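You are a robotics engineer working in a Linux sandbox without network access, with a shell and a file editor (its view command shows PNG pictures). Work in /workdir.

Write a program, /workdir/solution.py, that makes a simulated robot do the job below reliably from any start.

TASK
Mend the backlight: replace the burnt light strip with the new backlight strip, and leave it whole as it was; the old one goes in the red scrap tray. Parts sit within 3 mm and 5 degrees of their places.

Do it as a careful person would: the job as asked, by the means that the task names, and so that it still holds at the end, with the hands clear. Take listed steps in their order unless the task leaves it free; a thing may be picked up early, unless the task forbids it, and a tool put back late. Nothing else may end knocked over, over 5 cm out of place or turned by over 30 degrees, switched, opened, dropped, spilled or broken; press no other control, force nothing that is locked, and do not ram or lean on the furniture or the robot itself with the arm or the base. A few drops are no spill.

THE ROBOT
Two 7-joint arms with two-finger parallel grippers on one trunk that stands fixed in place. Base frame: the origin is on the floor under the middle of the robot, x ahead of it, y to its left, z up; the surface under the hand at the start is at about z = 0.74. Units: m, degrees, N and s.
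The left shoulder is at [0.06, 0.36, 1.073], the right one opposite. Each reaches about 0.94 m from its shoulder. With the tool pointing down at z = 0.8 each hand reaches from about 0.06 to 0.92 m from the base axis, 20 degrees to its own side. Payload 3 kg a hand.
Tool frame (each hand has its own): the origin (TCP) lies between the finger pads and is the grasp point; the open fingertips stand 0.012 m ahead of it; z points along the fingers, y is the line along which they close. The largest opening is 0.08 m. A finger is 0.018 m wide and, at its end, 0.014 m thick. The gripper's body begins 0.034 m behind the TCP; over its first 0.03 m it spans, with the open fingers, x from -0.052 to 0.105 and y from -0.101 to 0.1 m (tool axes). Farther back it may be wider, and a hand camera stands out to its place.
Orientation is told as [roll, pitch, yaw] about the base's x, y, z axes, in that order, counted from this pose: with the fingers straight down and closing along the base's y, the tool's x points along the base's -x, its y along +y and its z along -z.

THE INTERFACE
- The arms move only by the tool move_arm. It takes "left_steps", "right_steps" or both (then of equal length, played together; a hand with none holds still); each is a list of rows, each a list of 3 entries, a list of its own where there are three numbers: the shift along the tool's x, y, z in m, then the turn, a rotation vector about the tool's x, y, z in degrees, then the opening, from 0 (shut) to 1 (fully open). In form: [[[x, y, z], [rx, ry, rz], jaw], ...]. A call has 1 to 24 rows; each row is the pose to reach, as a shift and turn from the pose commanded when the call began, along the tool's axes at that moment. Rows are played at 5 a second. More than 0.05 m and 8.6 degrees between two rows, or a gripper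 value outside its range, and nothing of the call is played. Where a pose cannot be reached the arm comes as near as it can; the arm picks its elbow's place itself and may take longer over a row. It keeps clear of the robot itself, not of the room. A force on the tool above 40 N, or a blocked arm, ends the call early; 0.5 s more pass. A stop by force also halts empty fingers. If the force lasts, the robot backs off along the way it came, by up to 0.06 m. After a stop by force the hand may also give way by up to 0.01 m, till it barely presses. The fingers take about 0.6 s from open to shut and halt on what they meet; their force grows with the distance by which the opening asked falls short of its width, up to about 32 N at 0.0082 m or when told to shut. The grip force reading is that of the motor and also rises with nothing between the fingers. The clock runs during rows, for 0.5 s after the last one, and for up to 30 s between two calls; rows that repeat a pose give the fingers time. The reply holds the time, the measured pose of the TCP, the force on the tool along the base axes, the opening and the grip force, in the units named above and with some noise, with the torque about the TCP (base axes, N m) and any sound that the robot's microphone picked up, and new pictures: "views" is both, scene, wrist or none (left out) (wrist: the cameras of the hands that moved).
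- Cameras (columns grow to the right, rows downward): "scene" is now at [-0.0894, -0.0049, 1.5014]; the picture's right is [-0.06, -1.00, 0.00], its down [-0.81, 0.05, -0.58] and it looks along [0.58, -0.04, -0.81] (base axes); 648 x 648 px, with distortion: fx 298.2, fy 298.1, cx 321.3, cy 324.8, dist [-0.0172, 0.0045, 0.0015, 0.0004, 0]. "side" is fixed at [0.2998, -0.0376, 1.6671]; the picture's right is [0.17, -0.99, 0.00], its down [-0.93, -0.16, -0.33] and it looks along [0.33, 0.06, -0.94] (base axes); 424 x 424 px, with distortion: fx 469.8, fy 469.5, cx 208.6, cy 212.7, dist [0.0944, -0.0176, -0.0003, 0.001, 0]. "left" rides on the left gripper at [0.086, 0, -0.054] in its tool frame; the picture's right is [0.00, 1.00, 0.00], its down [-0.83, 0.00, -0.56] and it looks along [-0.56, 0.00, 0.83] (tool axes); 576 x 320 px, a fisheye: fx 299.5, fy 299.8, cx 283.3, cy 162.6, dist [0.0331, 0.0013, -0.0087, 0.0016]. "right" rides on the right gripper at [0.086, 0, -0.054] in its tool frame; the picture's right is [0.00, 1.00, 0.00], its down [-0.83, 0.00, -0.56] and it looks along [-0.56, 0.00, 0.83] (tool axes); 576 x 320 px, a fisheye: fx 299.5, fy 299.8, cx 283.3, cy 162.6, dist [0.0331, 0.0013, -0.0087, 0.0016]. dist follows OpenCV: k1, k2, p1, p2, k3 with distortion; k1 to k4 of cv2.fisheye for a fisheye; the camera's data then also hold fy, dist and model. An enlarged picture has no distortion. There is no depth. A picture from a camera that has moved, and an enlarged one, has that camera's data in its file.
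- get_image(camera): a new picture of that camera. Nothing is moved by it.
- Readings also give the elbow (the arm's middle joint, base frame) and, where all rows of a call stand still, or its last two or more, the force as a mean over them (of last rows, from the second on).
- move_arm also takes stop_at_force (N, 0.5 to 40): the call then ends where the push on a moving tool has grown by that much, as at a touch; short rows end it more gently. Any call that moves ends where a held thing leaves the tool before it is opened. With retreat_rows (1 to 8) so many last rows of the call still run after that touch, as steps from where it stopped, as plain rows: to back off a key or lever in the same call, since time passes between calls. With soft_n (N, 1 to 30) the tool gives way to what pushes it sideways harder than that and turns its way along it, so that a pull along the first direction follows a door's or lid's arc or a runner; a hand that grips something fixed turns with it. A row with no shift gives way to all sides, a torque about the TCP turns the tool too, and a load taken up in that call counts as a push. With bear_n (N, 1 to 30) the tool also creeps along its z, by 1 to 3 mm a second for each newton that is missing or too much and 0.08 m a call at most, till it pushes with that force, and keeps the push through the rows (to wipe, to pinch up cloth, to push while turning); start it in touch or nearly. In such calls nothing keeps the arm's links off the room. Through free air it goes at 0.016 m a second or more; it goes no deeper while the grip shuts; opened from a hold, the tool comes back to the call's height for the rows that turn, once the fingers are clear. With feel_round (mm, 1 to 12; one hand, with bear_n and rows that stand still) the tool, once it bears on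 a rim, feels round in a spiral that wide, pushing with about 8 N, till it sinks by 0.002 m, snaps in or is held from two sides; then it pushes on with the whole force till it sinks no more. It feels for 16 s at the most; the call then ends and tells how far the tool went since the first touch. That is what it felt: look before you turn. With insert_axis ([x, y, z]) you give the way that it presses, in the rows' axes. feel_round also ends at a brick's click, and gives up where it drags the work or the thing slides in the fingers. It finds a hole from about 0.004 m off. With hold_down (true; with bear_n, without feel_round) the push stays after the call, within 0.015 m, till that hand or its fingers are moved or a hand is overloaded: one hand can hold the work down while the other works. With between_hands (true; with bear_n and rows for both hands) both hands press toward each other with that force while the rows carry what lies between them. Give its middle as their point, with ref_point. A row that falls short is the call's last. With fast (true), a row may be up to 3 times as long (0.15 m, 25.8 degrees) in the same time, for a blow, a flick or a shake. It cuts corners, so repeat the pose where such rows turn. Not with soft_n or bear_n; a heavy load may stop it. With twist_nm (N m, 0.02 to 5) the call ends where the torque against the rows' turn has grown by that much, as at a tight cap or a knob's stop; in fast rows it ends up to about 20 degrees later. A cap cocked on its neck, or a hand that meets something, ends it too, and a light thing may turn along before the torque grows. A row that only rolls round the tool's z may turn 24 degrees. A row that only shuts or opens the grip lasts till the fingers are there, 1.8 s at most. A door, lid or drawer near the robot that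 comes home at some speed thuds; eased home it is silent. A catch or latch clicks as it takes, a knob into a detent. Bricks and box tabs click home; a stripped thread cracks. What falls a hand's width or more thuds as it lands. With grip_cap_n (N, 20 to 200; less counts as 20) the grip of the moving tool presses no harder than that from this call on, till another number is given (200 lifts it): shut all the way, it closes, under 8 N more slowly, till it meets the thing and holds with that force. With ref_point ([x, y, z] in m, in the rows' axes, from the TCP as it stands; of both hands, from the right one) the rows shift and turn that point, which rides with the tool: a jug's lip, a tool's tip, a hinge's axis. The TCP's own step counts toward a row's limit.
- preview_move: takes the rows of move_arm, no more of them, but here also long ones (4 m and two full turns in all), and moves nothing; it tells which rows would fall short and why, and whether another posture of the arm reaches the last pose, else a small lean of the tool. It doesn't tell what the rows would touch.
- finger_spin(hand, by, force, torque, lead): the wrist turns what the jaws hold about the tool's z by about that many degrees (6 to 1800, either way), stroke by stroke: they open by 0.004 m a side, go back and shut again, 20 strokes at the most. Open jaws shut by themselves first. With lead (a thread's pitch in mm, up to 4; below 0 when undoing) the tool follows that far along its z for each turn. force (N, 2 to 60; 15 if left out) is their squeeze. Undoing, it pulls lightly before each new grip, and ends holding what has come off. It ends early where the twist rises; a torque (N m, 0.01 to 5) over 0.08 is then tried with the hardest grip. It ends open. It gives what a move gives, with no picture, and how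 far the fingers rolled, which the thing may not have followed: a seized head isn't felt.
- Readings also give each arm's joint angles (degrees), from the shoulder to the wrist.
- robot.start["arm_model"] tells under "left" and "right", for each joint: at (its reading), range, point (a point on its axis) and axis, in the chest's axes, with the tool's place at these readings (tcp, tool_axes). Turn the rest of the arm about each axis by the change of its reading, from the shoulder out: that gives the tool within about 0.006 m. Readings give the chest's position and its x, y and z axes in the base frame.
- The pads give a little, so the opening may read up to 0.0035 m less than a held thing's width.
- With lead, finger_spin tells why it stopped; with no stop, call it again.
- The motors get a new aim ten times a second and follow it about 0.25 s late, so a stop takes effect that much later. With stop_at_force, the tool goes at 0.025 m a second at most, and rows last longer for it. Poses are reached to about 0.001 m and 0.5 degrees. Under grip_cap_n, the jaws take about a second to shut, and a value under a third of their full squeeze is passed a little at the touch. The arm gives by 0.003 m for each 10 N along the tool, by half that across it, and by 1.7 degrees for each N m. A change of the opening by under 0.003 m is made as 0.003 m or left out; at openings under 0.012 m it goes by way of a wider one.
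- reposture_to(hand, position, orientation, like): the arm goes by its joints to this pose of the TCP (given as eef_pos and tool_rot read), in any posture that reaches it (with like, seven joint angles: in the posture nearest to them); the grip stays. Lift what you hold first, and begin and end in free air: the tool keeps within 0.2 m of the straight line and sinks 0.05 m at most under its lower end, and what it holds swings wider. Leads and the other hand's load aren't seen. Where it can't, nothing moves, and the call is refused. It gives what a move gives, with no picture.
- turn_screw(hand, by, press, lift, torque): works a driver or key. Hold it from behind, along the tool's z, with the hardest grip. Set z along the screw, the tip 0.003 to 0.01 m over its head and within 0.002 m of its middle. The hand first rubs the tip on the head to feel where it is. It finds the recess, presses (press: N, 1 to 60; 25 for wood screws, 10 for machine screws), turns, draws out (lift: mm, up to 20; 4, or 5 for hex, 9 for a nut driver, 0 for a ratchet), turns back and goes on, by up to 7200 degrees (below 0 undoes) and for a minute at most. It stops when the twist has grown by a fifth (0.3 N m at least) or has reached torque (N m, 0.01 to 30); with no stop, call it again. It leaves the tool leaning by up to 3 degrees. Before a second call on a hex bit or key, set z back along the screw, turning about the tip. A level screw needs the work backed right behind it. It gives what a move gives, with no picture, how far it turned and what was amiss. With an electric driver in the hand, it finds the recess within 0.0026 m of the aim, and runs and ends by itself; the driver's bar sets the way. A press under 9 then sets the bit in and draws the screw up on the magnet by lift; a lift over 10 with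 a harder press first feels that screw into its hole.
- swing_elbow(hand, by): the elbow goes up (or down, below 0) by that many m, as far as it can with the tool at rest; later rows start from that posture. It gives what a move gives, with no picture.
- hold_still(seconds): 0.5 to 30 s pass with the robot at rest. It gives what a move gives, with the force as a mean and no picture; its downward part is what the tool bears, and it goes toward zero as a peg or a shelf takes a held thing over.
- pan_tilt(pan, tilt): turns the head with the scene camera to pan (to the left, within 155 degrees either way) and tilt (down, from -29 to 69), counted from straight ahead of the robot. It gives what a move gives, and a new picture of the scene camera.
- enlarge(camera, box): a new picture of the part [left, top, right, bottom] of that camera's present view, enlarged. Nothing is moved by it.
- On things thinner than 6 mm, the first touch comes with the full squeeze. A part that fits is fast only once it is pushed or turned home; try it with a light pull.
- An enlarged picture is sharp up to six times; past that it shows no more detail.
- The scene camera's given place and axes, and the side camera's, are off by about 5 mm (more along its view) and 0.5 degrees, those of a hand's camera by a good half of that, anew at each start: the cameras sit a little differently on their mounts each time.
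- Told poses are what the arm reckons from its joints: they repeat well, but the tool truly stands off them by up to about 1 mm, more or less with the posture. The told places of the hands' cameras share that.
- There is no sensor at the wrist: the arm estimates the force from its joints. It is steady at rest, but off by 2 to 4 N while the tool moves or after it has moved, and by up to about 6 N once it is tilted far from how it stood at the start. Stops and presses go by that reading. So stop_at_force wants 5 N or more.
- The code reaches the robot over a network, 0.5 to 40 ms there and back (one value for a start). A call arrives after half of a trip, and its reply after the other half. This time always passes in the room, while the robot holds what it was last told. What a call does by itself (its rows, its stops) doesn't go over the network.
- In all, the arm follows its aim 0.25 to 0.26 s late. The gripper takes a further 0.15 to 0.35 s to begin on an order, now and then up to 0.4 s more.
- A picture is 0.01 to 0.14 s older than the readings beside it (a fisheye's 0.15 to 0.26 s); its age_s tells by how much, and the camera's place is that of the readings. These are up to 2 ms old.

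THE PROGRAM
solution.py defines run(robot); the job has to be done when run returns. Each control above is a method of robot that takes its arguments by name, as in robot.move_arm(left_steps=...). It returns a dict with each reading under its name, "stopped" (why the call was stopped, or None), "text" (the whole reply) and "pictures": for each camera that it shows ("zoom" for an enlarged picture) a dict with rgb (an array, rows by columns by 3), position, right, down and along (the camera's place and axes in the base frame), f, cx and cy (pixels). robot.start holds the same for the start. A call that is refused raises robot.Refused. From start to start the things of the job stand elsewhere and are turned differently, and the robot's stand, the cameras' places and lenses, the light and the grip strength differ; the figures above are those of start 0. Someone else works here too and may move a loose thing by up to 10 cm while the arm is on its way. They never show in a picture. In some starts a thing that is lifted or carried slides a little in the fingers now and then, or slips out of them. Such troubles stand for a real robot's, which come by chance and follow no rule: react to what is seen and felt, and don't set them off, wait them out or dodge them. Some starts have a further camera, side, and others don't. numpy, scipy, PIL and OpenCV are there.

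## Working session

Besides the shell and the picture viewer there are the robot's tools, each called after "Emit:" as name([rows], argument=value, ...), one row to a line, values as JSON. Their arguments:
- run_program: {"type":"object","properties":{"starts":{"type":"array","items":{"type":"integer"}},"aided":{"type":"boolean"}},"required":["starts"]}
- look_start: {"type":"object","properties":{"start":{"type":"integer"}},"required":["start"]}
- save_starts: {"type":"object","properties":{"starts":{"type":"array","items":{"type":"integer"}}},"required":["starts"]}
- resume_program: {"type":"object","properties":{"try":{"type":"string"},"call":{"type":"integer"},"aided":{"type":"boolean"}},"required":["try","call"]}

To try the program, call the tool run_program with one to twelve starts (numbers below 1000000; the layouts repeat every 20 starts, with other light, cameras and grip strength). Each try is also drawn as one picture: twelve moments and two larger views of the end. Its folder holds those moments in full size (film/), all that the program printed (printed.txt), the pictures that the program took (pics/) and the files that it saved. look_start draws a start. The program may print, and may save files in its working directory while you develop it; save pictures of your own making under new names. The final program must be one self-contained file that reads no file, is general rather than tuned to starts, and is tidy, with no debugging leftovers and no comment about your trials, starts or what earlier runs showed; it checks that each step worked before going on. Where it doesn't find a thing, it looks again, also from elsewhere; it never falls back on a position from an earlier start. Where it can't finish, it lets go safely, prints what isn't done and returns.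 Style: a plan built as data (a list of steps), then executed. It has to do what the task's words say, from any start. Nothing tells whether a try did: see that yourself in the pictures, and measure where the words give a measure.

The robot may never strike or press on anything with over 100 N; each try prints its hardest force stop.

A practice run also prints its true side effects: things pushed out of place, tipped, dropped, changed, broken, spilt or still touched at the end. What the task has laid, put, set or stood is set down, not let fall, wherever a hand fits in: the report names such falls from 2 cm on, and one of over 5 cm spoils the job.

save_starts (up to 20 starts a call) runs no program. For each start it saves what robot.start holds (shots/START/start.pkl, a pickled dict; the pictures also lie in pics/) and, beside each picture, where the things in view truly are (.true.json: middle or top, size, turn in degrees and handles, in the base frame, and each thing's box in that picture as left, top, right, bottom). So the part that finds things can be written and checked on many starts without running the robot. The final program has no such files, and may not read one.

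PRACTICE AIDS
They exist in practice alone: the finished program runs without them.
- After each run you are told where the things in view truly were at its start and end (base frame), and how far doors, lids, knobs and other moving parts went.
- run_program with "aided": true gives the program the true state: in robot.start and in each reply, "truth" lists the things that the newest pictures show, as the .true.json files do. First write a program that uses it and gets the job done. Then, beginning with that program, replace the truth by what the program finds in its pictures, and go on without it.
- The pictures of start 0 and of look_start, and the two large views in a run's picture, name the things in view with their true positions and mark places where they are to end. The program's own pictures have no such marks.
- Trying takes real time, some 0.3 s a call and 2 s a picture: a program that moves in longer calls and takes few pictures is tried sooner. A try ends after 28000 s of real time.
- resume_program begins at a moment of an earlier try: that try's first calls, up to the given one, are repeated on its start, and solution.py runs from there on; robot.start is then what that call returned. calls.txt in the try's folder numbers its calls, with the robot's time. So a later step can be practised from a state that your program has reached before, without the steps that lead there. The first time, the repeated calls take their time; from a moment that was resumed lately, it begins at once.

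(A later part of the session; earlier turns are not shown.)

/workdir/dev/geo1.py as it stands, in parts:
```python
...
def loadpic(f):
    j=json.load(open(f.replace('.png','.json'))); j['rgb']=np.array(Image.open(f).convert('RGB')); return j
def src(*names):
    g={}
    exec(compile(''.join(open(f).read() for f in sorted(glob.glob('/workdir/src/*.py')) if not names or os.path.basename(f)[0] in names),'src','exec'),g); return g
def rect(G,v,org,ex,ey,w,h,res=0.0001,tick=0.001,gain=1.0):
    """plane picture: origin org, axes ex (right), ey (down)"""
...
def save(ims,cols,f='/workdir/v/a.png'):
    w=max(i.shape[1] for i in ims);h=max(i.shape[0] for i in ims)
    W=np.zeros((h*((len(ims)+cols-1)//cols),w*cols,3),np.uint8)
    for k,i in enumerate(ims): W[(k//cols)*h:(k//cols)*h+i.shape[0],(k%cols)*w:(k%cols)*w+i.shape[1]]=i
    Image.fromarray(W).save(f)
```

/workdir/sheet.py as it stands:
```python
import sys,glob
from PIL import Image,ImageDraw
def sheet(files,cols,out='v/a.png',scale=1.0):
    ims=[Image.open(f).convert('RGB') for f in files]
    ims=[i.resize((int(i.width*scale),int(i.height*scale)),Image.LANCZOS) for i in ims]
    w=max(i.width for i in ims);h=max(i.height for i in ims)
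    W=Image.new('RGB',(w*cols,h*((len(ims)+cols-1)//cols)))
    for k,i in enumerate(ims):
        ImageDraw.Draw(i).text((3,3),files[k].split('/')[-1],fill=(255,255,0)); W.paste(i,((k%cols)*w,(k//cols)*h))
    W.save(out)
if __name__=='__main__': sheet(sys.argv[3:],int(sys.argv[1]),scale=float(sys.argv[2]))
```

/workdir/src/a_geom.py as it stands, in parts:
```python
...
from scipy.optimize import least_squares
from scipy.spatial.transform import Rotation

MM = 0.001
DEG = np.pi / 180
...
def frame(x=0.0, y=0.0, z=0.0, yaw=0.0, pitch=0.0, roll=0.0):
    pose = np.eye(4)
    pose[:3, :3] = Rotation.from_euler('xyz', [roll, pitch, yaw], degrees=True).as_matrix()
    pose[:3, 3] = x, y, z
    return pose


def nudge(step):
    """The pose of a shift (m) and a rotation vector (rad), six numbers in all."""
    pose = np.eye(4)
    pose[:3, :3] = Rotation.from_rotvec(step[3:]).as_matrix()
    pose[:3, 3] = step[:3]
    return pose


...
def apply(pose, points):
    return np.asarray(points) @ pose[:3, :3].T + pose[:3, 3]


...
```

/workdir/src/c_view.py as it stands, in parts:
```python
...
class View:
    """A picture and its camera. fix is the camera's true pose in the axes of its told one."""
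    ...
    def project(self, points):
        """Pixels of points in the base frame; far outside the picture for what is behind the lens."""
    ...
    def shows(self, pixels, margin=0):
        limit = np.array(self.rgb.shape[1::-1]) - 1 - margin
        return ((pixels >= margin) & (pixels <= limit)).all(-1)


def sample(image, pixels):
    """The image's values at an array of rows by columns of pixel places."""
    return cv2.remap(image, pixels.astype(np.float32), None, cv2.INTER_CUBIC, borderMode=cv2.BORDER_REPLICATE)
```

Emit:
resume_program(try="runs/006_start6", call=75, aided=true)

```text
start 6: the program ran to its end; ended at 180 s after 85 calls; force stops 0; side effects: none; picture: runs/018_start6/film.png
truly, at the start (base frame, m): new backlight strip middle [0.467, 0.185, 0.763], turned 0.0 degrees; framed diffuser middle [0.497, -0.04, 0.782], turned -90.0 degrees; long rim bar middle [0.406, -0.04, 0.786], turned -90.0 degrees; long rim bar middle [0.588, -0.04, 0.786], turned -90.0 degrees; short rim bar middle [0.497, 0.111, 0.786], turned -90.0 degrees; short rim bar middle [0.497, -0.191, 0.786], turned -90.0 degrees; backlight scrap top [0.467, 0.295, 0.752], turned -90.0 degrees; red scrap tray middle [0.467, 0.295, 0.759], turned -90.0 degrees; leaflet middle [0.791, -0.083, 0.873], turned -86.0 degrees; backlight pan middle [0.497, -0.04, 0.768], turned -90.0 degrees; repair board middle [0.467, -0.07, 0.749], turned -90.0 degrees; yellow cloth middle [0.67, 0.534, 0.76], its own corners [[0.577, 0.604, 0.741], [0.612, 0.502, 0.741], [0.732, 0.439, 0.741], [0.663, 0.62, 0.758]], 22% lying open
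truly, at the end (base frame, m): backlight strip middle [0.443, -0.045, 0.762], turned -91.0 degrees; backlight strip middle [0.553, -0.047, 0.762], turned -91.0 degrees; new backlight strip middle [0.467, 0.185, 0.763], turned 0.0 degrees; framed diffuser middle [0.532, -0.405, 0.755], turned -91.0 degrees; blue support pin middle [0.444, 0.033, 0.767], turned -91.0 degrees; blue support pin middle [0.442, -0.071, 0.767], turned -91.0 degrees; blue support pin middle [0.499, 0.032, 0.767], turned -91.0 degrees; blue support pin middle [0.497, -0.072, 0.767], turned -91.0 degrees; blue support pin middle [0.554, 0.031, 0.767], turned -91.0 degrees; blue support pin middle [0.552, -0.073, 0.767], turned -91.0 degrees; long rim bar middle [0.327, -0.045, 0.754], turned -90.0 degrees; long rim bar middle [0.362, -0.047, 0.754], turned -90.0 degrees; short rim bar middle [0.491, 0.146, 0.754], turned -90.0 degrees; short rim bar middle [0.479, -0.224, 0.754], turned -90.0 degrees; burnt light strip middle [0.498, -0.046, 0.762], turned -91.0 degrees; backlight scrap top [0.467, 0.295, 0.752], turned -90.0 degrees
```

```bash
cd /workdir; cat runs/018_start6/log.txt | cut -c1-150 | grep -v like; python sheet.py 4 0.72 $(ls runs/018_start6/pics/*.png | grep -v scene | grep -v zoom)
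```

```text
    new backlight strip [0.467, 0.185, 0.763] 0.0 0 [0.758, 0.768]
    framed diffuser [0.498, -0.046, 0.782] -91.0 0 [0.775, 0.789]
    long rim bar [0.327, -0.045, 0.754] -90.0 0 [0.748, 0.76]
    long rim bar [0.362, -0.047, 0.754] -90.0 0 [0.748, 0.76]
    short rim bar [0.491, 0.146, 0.754] -90.0 0 [0.748, 0.76]
    short rim bar [0.479, -0.224, 0.754] -90.0 0 [0.748, 0.76]
    backlight pan [0.498, -0.046, 0.768] -91.0 0 [0.748, 0.789]
l 93.9 [0.45, 0.4005, 0.9499] [0.0, 0.0, -0.1] F [-0.3, -1.8, -0.8] oF -1.6 w 0.0 
r 98.8 [0.4503, -0.4005, 0.9503] [-0.1, 0.2, 0.0] F [-0.7, 0.4, -3.6] oF 1.2 w 0.0238 
l 129.1 [0.4978, 0.154, 0.8697] [0.2, 0.3, -90.3] F [0.5, 0.0, 2.0] oF -2.6 w 0.0 
l 133.0 [0.4501, 0.4005, 0.9502] [-0.1, 0.2, 0.3] F [0.6, -2.6, 2.1] oF -3.2 w 0.0 
r 141.6 [0.4433, -0.4048, 0.7632] [-0.4, -0.2, 89.5] F [0.3, -0.3, -2.0] oF -0.7 w 0.0036 stopped in row 8 (right hand): F touch
r 159.0 [0.4499, -0.4002, 0.9498] [0.1, 0.1, 0.2] F [-0.1, -0.1, -0.8] oF 1.8 w 0.0287 
l 162.3 [0.498, 0.0342, 0.86] [0.1, 0.0, -89.9] F [-1.4, -0.3, 0.8] oF -1.7 w 0.0 
```

View /workdir/v/a.png

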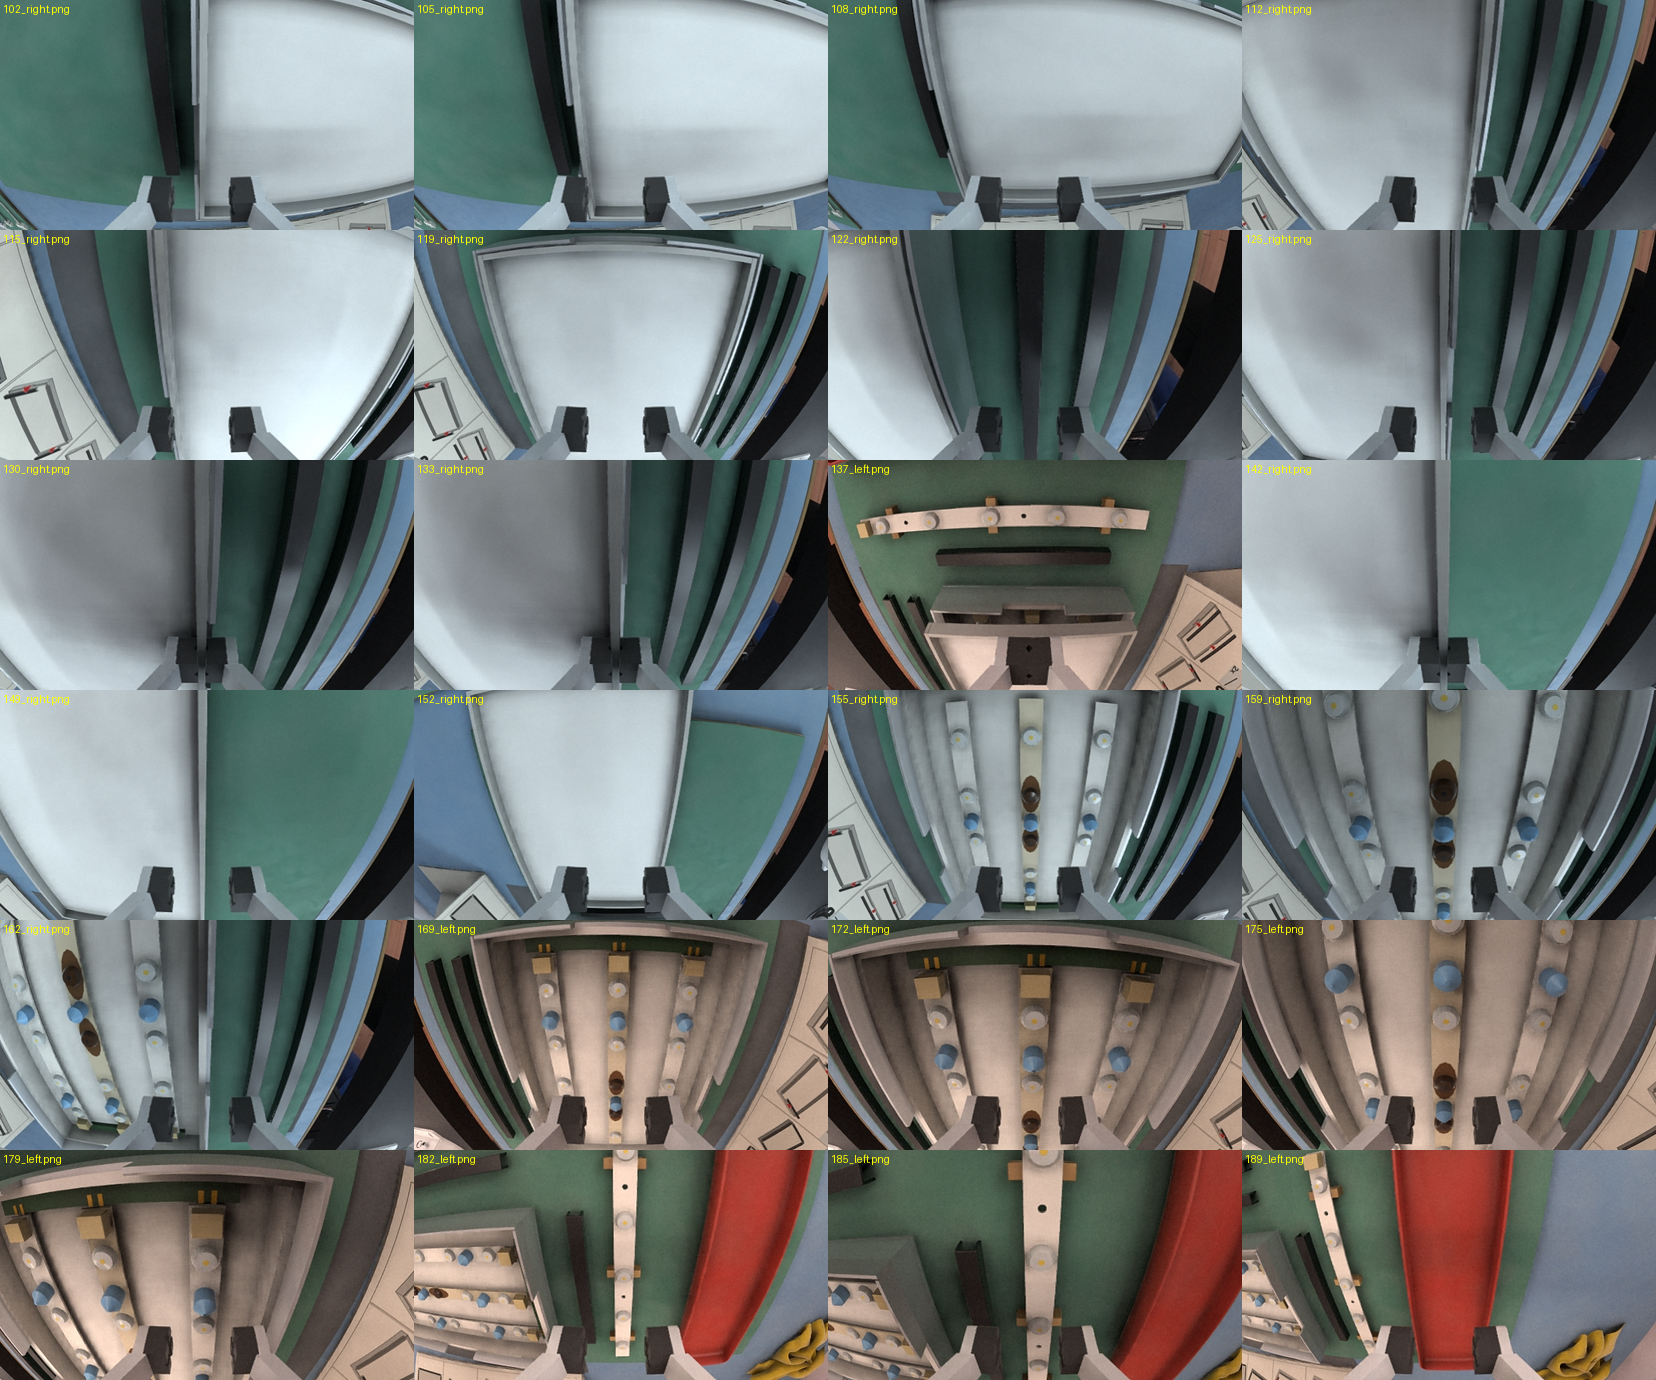

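```bash
cd /workdir; python sheet.py 2 1.45 runs/018_start6/pics/{102_right,119_right,125_right,133_right,155_right,169_left}.png
```

```text
(no output)
```

View /workdir/v/a.png

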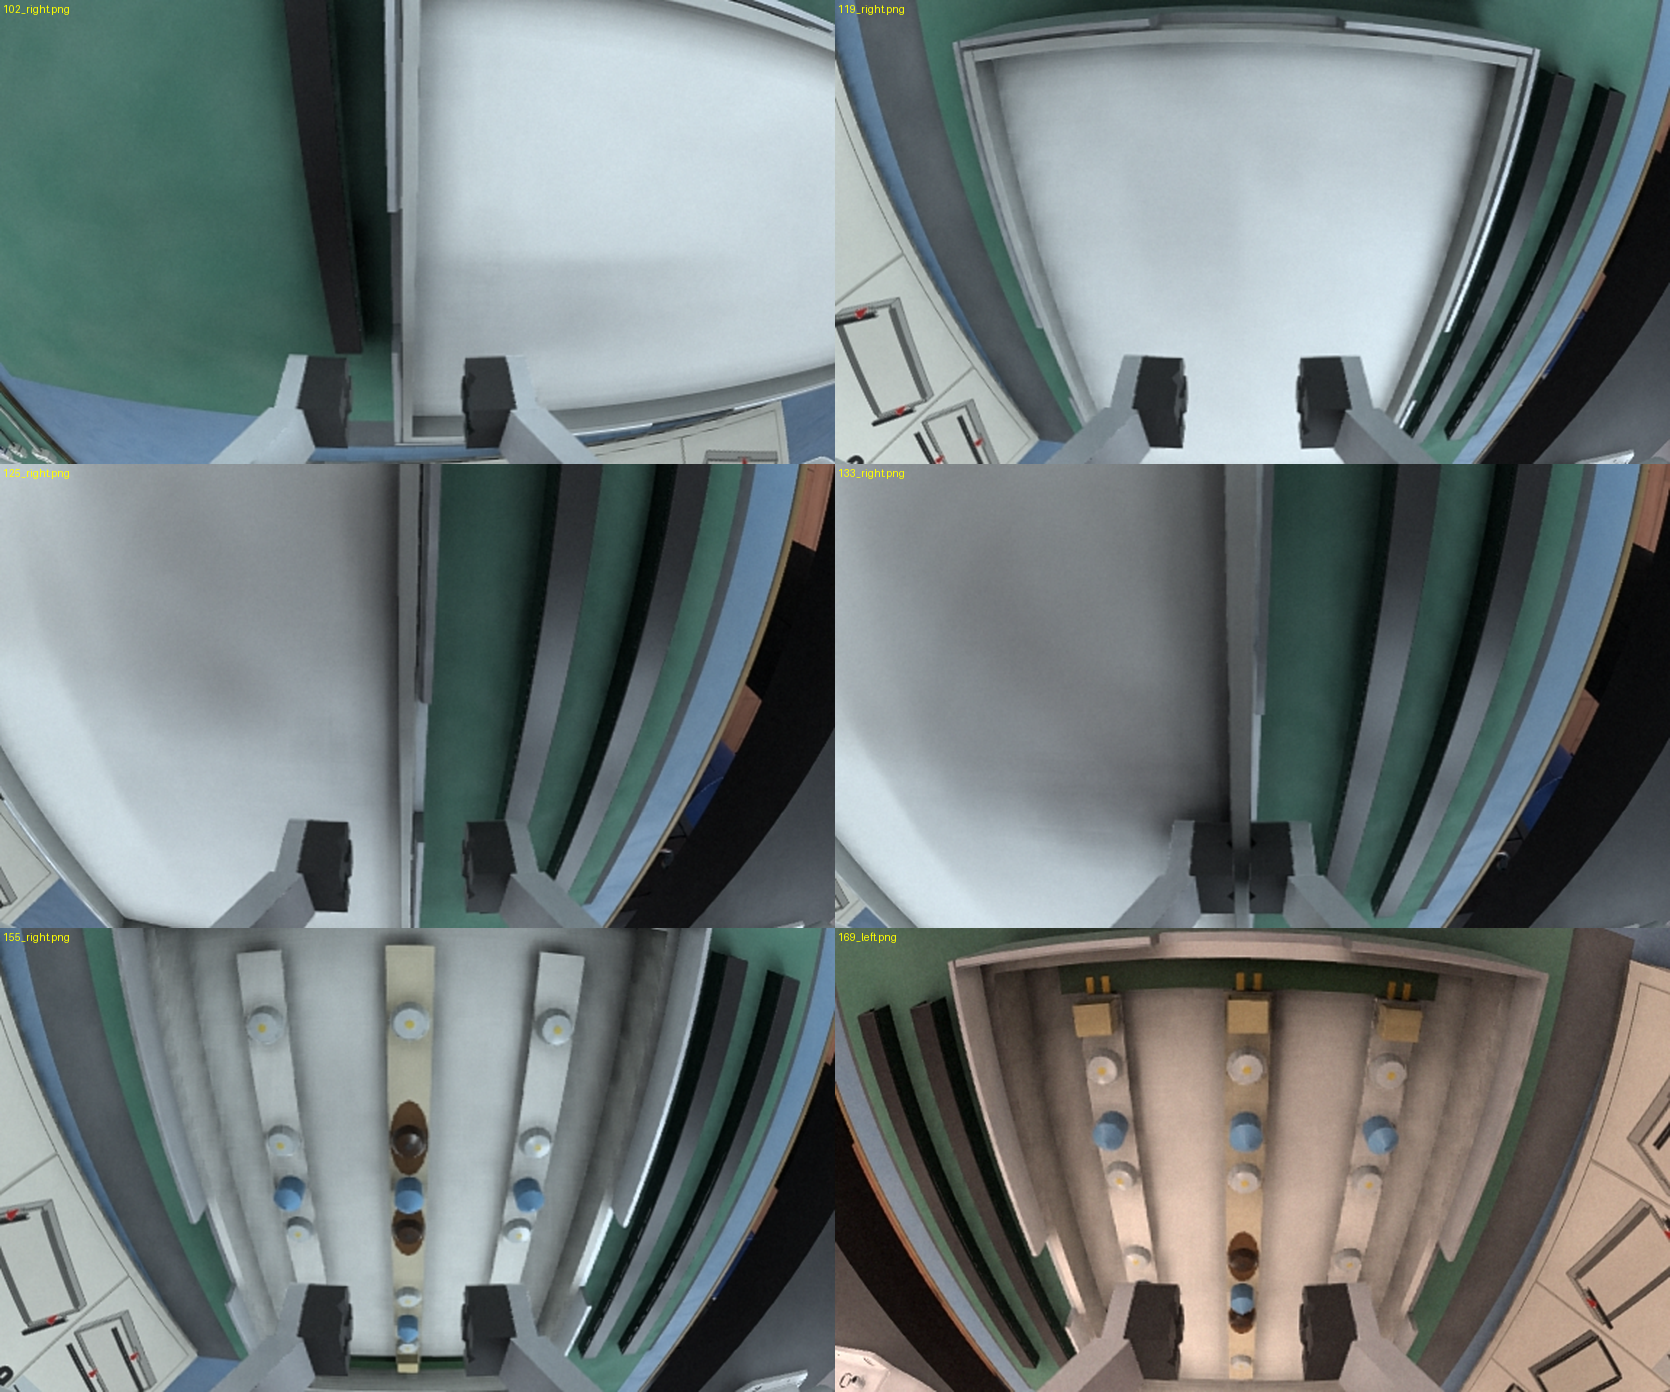

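```bash
cd /workdir; cat > src/b_shapes.py <<'E'


# ---------------------------------------------------------------- shapes
# Each shape has its origin under its middle and its length along y. Sizes are given in mm.

def box(half_x, y0, y1, z0, z1, x=0):
    """The low and the high corner of a box."""
    return np.array([(x - half_x, y0, z0), (x + half_x, y1, z1)]) * MM


def corners(block):
    return np.array(list(itertools.product(*block.T)))


def circle(radius, z, y=0):
    angles = np.arange(0, 360, 22.5) * DEG
    return np.c_[radius * np.cos(angles), y + radius * np.sin(angles), np.full(len(angles), z)] * MM


def walls(half_x, half_y, thick, top):
    return ([box(thick / 2, -half_y, half_y, 0, top, side * (half_x - thick / 2)) for side in (-1, 1)]
            + [box(half_x, y, y + thick, 0, top) for y in (-half_y, half_y - thick)])


def ring(half_x, half_y, z, start=0.0, end=1e3):
    """The sides of a rectangle, anticlockwise; of each, what lies between start and end from its middle."""
    sides = []
    for quarter, (across, along) in enumerate([(half_x, half_y), (half_y, half_x)] * 2):
        along = min(along, end)
        for a, b in ((-along, -start), (start, along)):
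            sides.append(apply(frame(yaw=90 * quarter), np.array([(across, a, z), (across, b, z)]) * MM))
    return sides


@dataclass
class Shape:
    """boxes hide what is behind them; hulls are convex pieces that show by their outline;
    rims are edges that are brighter on their left than on their right."""
    boxes: list
    hulls: list = field(default_factory=list)
    rims: list = field(default_factory=list)

    def outline(self, eye):
        segments = []
        for hull in map(ConvexHull, self.hulls):
            facing = hull.equations @ [*eye, 1] > 0
            for face, corner in np.argwhere(facing[:, None] & ~facing[hull.neighbors]):
                segments.append(hull.points[np.delete(hull.simplices[face], corner)])
        return segments

    def hides(self, eye, points):
        """Which of the points the shape hides from the eye; all in the shape's own axes."""
        rays = np.where(np.abs(points - eye) < 1e-9, 1e-9, points - eye)
        inner = np.array(self.boxes) + np.array([[0.05 * MM], [-0.05 * MM]])
        cuts = (inner[None] - eye) / rays[:, None, None]
        enter, leave = cuts.min(2).max(2), cuts.max(2).min(2)
        return ((enter < leave) & (enter < 1) & (leave > 0)).any(1)


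def bar_shape(length):
    block = box(5.9, -length / 2, length / 2, 0, 11.9)
    return Shape([block], [corners(block)])


def disc(radius, z, y):
    return np.vstack([circle(radius, z - 0.05, y), circle(radius, z, y)])


LENSES = (-104, -52, 0, 52, 104)
PINS = (78, -26)
ROWS = (-55, 0, 55)

PAN = Shape([box(95, -155, 155, 0, 4)] + walls(95, 155, 3, 29.5), rims=ring(95, 155, 41, 20) + ring(95, 155, 29.5, 0, 20))
DIFFUSER = Shape([box(91.5, -151.5, 151.5, 0, 2)] + walls(91.5, 151.5, 4, 14), rims=ring(91.4, 151.4, 13.9))
LONG_BAR, SHORT_BAR = bar_shape(280), bar_shape(160)
CAP = Shape([box(4, -4, 4, 0, 10)], [np.vstack([circle(6.5, 0), circle(6.5, 10), circle(1, 15)])])
STRIP = Shape([box(8.5, -132, 132, 0, 2), box(7, 118, 130, 0, 10)] + [box(5, y - 5, y + 5, 0, 6) for y in LENSES],
              [corners(box(8.5, -132, 132, 0, 2))] + [disc(1.5, 6.1, y) for y in LENSES] + [disc(2.1, 2.1, y) for y in PINS])
E
sed -i 's/^from scipy.spatial.transform import Rotation/from scipy.spatial import ConvexHull\nfrom scipy.spatial.transform import Rotation/' src/a_geom.py
cat > dev/t4.py <<'E'
from geo1 import *
G=src('a','b','c'); globals().update(G)
FIX={'left':nudge(np.array([.99,.31,1.78,-.34,.1,-.1])*np.r_[[MM]*3,[DEG]*3]),'right':nudge(np.array([1.43,-.48,-3.8,-.11,.18,-.05])*np.r_[[MM]*3,[DEG]*3])}
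v=View(loadpic('/workdir/runs/008_start6/pics/121_zoom.png'),FIX['left']); print(v.eye)
P=frame(.4977,-.046,.748,-.6)
ims=[]
# side elevation (y-z plane through the row) cannot be seen from above; use horizontal planes at several heights
for z in (.759,.764):
    ims.append(rect(G,v,apply(P,[-.015,.125,z-.748]),P[:3,0],-P[:3,1],.03,.085,res=0.0001))
v=View(loadpic('/workdir/runs/007_start6/pics/110_zoom.png')); 
im=np.array(Image.open('/workdir/runs/010_start6/pics/202_zoom.png').convert('RGB')); ims.append(cv2.resize(im[120:545,0:400],None,fx=2,fy=2,interpolation=cv2.INTER_CUBIC))
save(ims,3)
E
cd dev; python t4.py
```

```text
[0.50156809 0.11933037 0.82689791]
```

View /workdir/v/a.png

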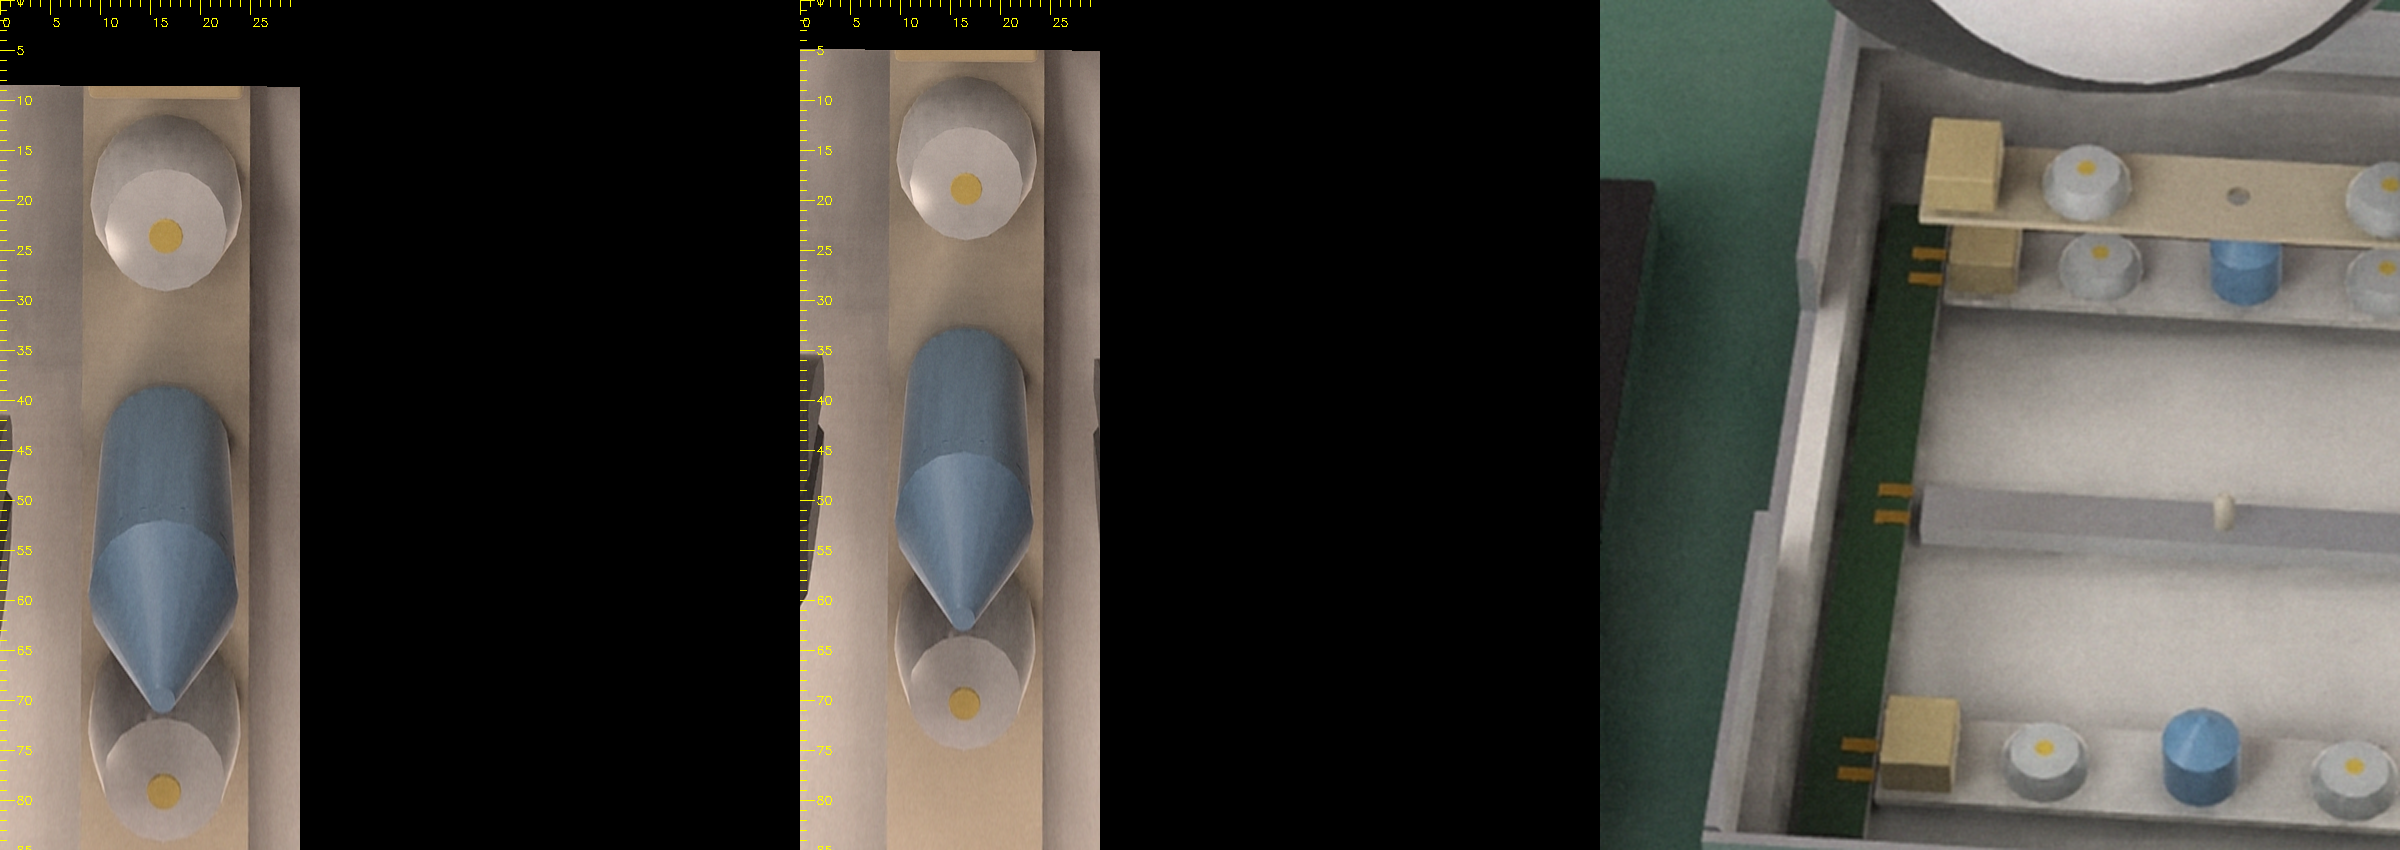

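```bash
cd /workdir; python - <<'E'
import re
s=open('src/b_shapes.py').read()
s=s[:s.index('CAP = ')]+'''CAP = Shape([box(4, -4, 4, 0, 10)], [np.vstack([circle(6.4, 0), circle(6.4, 10), circle(1, 15.2)])])
STRIP = Shape([box(8.5, -132, 132, 0, 2), box(7, 118, 130, 0, 10)] + [box(6, y - 6, y + 6, 0, 6.5) for y in LENSES],
              [corners(box(8.5, -132, 132, 0, 2))] + [disc(1.6, 6.9, y) for y in LENSES] + [disc(2.1, 2.05, y) for y in PINS])
'''
s=s.replace('''def circle(radius, z, y=0):
    angles = np.arange(0, 360, 22.5) * DEG
    return np.c_[radius * np.cos(angles), y + radius * np.sin(angles), np.full(len(angles), z)] * MM''','''def circle(radius, z, y=0, count=16):
    angles = np.linspace(0, 2 * np.pi, count, endpoint=False)
    return np.c_[radius * np.cos(angles), y + radius * np.sin(angles), np.full(count, z)] * MM''')
s=s.replace("np.vstack([circle(radius, z - 0.05, y), circle(radius, z, y)])","np.vstack([circle(radius * 1.04, z, y, 8), [(0, y * MM, (z + 0.01) * MM)]])")
open('src/b_shapes.py','w').write(s)
E
cat > src/d_fit.py <<'E'


# ---------------------------------------------------------------- fitting shapes to pictures

class Edges:
    """The edges of a group of shapes that a view shows, as points in the group's own axes.

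    group and blockers are lists of (shape, pose): in the group's axes, and in the base frame."""

    def __init__(self, view, group, pose, blockers):
        self.view = view
        rows = []
        for shape, place in group:
            eye = apply(inv(pose @ place), view.eye)
            for segments, signed in ((shape.outline(eye), 0), (shape.rims, 1)):
                for start, end in (apply(place, segment) for segment in segments):
                    count = int(np.ceil(norm(end - start) / (6 * MM)))
                    step = (end - start) / count
                    rows += [[*(start + (k + 0.5) * step), *step, signed] for k in range(count)]
        rows = np.array(rows)
        points = apply(pose, rows[:, :3])
        seen = view.shows(view.project(points), 3)
        for shape, place in blockers + [(shape, pose @ place) for shape, place in group]:
            seen[seen] = ~shape.hides(apply(inv(place), view.eye), apply(inv(place), points[seen]))
        self.points, steps, self.signed = rows[seen, :3], rows[seen, 3:6], rows[seen, 6:] > 0
        spread = np.linspace(-0.4, 0.4, 5)[:, None]
        self.runs = view.project(apply(pose, self.points[:, None] + steps[:, None] * spread))
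        along = self.runs[:, -1] - self.runs[:, 0]
        self.normals = along[:, ::-1] * [1, -1] / (norm(along, axis=1, keepdims=True) + 1e-9)
        self.places = np.sum(self.runs[:, 2] * self.normals, 1)
        self.weights = np.zeros(len(self.points))

    def contrast(self, reach):
        """The picture's contrast across each edge point, from -reach to reach in half pixels."""
        offsets = np.arange(-reach - 0.5, reach + 0.6, 0.5)
        if not len(self.points):
            return np.zeros((0, len(offsets) - 2))
        pixels = self.runs[:, :, None] + offsets[:, None] * self.normals[:, None, None]
        colours = sample(self.view.rgb, pixels.reshape(-1, len(offsets), 2)).reshape(*pixels.shape[:3], 3).mean(1)
        change = colours[:, 2:] - colours[:, :-2]
        wrong_way = self.signed & (change[..., 0] < 0)
        return norm(change, axis=2) * ~wrong_way * self.view.shows(pixels[:, 2, 1:-1], 1)

    def match(self, reach):
        """Tie each point to the clearest edge of the picture near it, and weigh it by that edge's contrast."""
        contrast = self.contrast(reach + 0.5)
        left, mid, right = contrast[:, :-2], contrast[:, 1:-1], contrast[:, 2:]
        offsets = np.arange(-reach, reach + 0.1, 0.5)
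        merit = np.where((mid > left) & (mid >= right), mid, 0) * np.exp(-(offsets / reach) ** 2)
        best = np.arange(len(mid)), merit.argmax(1)
        bend = np.minimum(left[best] - 2 * mid[best] + right[best], -1e-6)
        found = merit[best] > 0
        self.places = self.places + found * (offsets[best[1]] + 0.25 * (left[best] - right[best]) / bend)
        self.weights = found * np.clip((mid[best] - 5) / 30, 0, 1) ** 0.5
        return self

    def misses(self, pose):
        """By how many pixels the points miss their places if the group has this pose."""
        return np.sum(self.view.project(apply(pose, self.points)) * self.normals, 1) - self.places

    def costs(self, pose):
        misses = self.misses(pose)
        return self.weights * np.sign(misses) * np.sqrt(np.log1p((misses / 0.6) ** 2))

    def support(self, pose):
        """The share of the points that lie on a clear edge."""
        return np.sum((self.weights > 0.4) & (np.abs(self.misses(pose)) < 1)) / max(len(self.points), 6)

    def best_near(self, pose, spread):
        """The pose within twice the spread (shifts and the turn about z) that lays most points on contrast."""
        reach = 30
        contrast = self.contrast(reach)
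        merit = np.pad(contrast / (contrast + 60), ((0, 0), (1, 1)))
        middle = frame(*self.points.mean(0)) if len(merit) else np.eye(4)
        moved = lambda step: pose @ middle @ nudge(step) @ inv(middle)
        rates = np.array([self.misses(moved(step)) / 1e-4 for step in np.eye(6) * 1e-4])
        grain = np.array([0.4 * MM, 0.4 * MM, 1 * MM, 1, 1, 0.3 * DEG])
        counts = np.minimum(2 * spread / grain, 16).astype(int)
        steps = np.stack(np.meshgrid(*[np.linspace(-2 * s, 2 * s, 2 * n + 1) if n else [0] for s, n in zip(spread, counts)]),
                         -1).reshape(-1, 6)
        rows = np.arange(len(merit))
        scores = [merit[rows, np.clip(np.rint(2 * (part @ rates + reach) + 1), 0, 4 * reach + 2).astype(int)].sum(1)
                  for part in np.array_split(steps, 1 + len(steps) // 3000)]
        return moved(steps[np.argmax(np.concatenate(scores) - 0.1 * np.sum((steps / spread) ** 2, 1))])


def spread_of(x, y, z, tilt, turn, roll=None):
    """How far a pose may be off, from mm and degrees."""
    return np.array([x * MM, y * MM, z * MM, tilt * DEG, (tilt if roll is None else roll) * DEG, turn * DEG])


def fit(view, group, guess, spread, blockers):
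    """The pose near the guess at which the group's edges lie on the picture's, and the share that do."""
    pose = Edges(view, group, guess, blockers).best_near(guess, spread)
    for reach in (3, 2, 1.5):
        edges = Edges(view, group, pose, blockers).match(reach)
        step = least_squares(lambda x: np.r_[edges.costs(guess @ nudge(x * spread)), x], gap(guess, pose) / spread).x
        pose = guess @ nudge(step * spread)
    fit.last = edges
    return pose, edges.support(pose)
E
cat > dev/t5.py <<'E'
from geo1 import *
import time
G=src('a','b','c','d'); globals().update(G)
FIX={'left':nudge(np.array([.99,.31,1.78,-.34,.1,-.1])*np.r_[[MM]*3,[DEG]*3]),'right':nudge(np.array([1.43,-.48,-3.8,-.11,.18,-.05])*np.r_[[MM]*3,[DEG]*3])}
MOUNT=np.eye(4); MOUNT[:3,:3]=np.array([[0,1,0],[-.8272,0,-.5619],[-.5619,0,.8272]]).T; MOUNT[:3,3]=.086,0,-.054
def fing(w): return Shape([box(10,s*(w/2-1) if s>0 else -(w/2+17),s*(w/2+17) if s>0 else -(w/2-1),-12,13) for s in (1,-1)]+[box(12,w/2+3,w/2+45,-50,-8),box(12,-w/2-45,-w/2-3,-50,-8)])
def draw(e,P,k=1.4,im=None):
    if im is None: im=cv2.resize(e.view.rgb.astype(np.uint8),None,fx=k,fy=k)
    uv=e.view.project(apply(P,e.points)); m=e.misses(P)
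    for p,n,ee,w in zip(uv,e.normals,m,e.weights):
        a=(p+.5)*k-.5; b=a-n*ee*10*k
        cv2.line(im,tuple(np.rint(a).astype(int)),tuple(np.rint(b).astype(int)),(255,0,0) if w>.7 else (255,255,0) if w>0.4 else (0,0,255)); cv2.circle(im,tuple(np.rint(a).astype(int)),1,(255,0,0) if w>.7 else (255,255,0) if w>0.4 else (0,0,255),-1)
    return im
def show(P,P0=np.eye(4)): g=gap(P0,P); return f'{np.round(g[:3]*1e3,2)} {np.round(g[3:]/DEG,2)}'
if __name__=='__main__':
  d='/workdir/runs/018_start6/pics/'; P0=frame(.4977,-.046,.748,-.6); ims=[]
  caps=[(CAP,frame(x*MM,y*MM,.011)) for x in ROWS for y in PINS]
  for n in '102_right 105_right 108_right 112_right 115_right 119_right 125_right 155_right 159_right 162_right 169_left 172_left 175_left 179_left'.split():
    v=View(loadpic(d+n+'.png'),FIX[n[4:]]); bl=[(fing(29),v.pose@inv(MOUNT))]
    op=int(n[:3])>150; grp=[(PAN,np.eye(4))]+(caps if op else [])
    if not op: bl.append((DIFFUSER,P0@frame(z=.027)))
    for off in (np.eye(4),frame(.003,-.003,0,1)):
        t=time.time(); P,s=fit(v,grp,P0@off,spread_of(2.5,2.5,.6,.05,1),bl); print(n,show(P,P0),round(s,2),len(fit.last.points),round(time.time()-t,2))
    ims.append(draw(fit.last,P))
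  save([ims[i] for i in (0,1,4,5,7,8,10,13)],2)
E
cd dev; python t5.py
```

```text
102_right [ 0.7   0.55 -0.46] [-0.06  0.   -0.48] 0.93 58 0.1
102_right [ 0.71  0.55 -0.47] [-0.06  0.   -0.48] 0.93 58 0.09
105_right [1.04 0.8  0.  ] [-0.03 -0.   -0.18] 0.9 49 0.07
105_right [ 1.05  0.8  -0.  ] [-0.02 -0.   -0.17] 0.9 49 0.07
108_right [ 1.07  0.12 -0.18] [-0.06 -0.02 -0.38] 0.88 67 0.1
108_right [ 1.09  0.11 -0.19] [-0.06 -0.02 -0.36] 0.88 67 0.06
112_right [ 0.39 -0.    0.49] [-0.01 -0.   -0.57] 0.92 39 0.03
112_right [ 0.38 -2.97  0.46] [-0.01 -0.   -0.58] 0.9 39 0.03
115_right [ 0.37 -0.    0.45] [-0.    0.   -0.53] 0.97 36 0.03
115_right [ 0.36 -2.98  0.47] [ 0.    0.   -0.54] 0.94 36 0.03
119_right [0.53 3.71 0.67] [-0.   -0.   -0.53] 0.95 77 0.04
119_right [0.48 0.01 0.66] [-0.01 -0.   -0.52] 0.93 87 0.04
125_right [ 0.29 -0.   -0.06] [ 0.01 -0.   -0.61] 0.96 49 0.03
125_right [ 0.26 -2.97 -0.08] [ 0.01 -0.   -0.62] 0.94 49 0.03
155_right [-0.01 -0.01  0.49] [-0.    0.   -0.57] 0.82 158 0.13
155_right [-0.01 -0.01  0.49] [-0.    0.   -0.56] 0.83 158 0.17
159_right [-0.1  -0.05  0.53] [-0.03 -0.   -0.53] 0.86 133 0.13
159_right [-0.1  -0.06  0.53] [-0.03  0.   -0.52] 0.86 133 0.13
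162_right [ 0.13 -0.25  0.12] [-0.06  0.01 -0.54] 0.96 170 0.17
162_right [ 0.14 -0.25  0.12] [-0.06  0.01 -0.54] 0.96 170 0.17
169_left [0.14 1.01 0.85] [-0.02 -0.01 -0.32] 0.87 180 0.18
169_left [0.14 1.   0.85] [-0.02 -0.01 -0.31] 0.87 180 0.17
172_left [0.28 1.06 0.76] [-0.   -0.02 -0.3 ] 0.98 154 0.13
172_left [0.28 1.06 0.76] [-0.   -0.02 -0.3 ] 0.98 154 0.13
175_left [0.38 0.98 0.74] [-0.02  0.01 -0.38] 0.86 148 0.14
175_left [0.38 0.97 0.75] [-0.03  0.01 -0.38] 0.86 147 0.14
179_left [0.29 1.14 0.99] [ 0.02  0.02 -0.35] 0.88 132 0.13
179_left [0.3  1.13 0.99] [ 0.02  0.01 -0.34] 0.88 132 0.13
```

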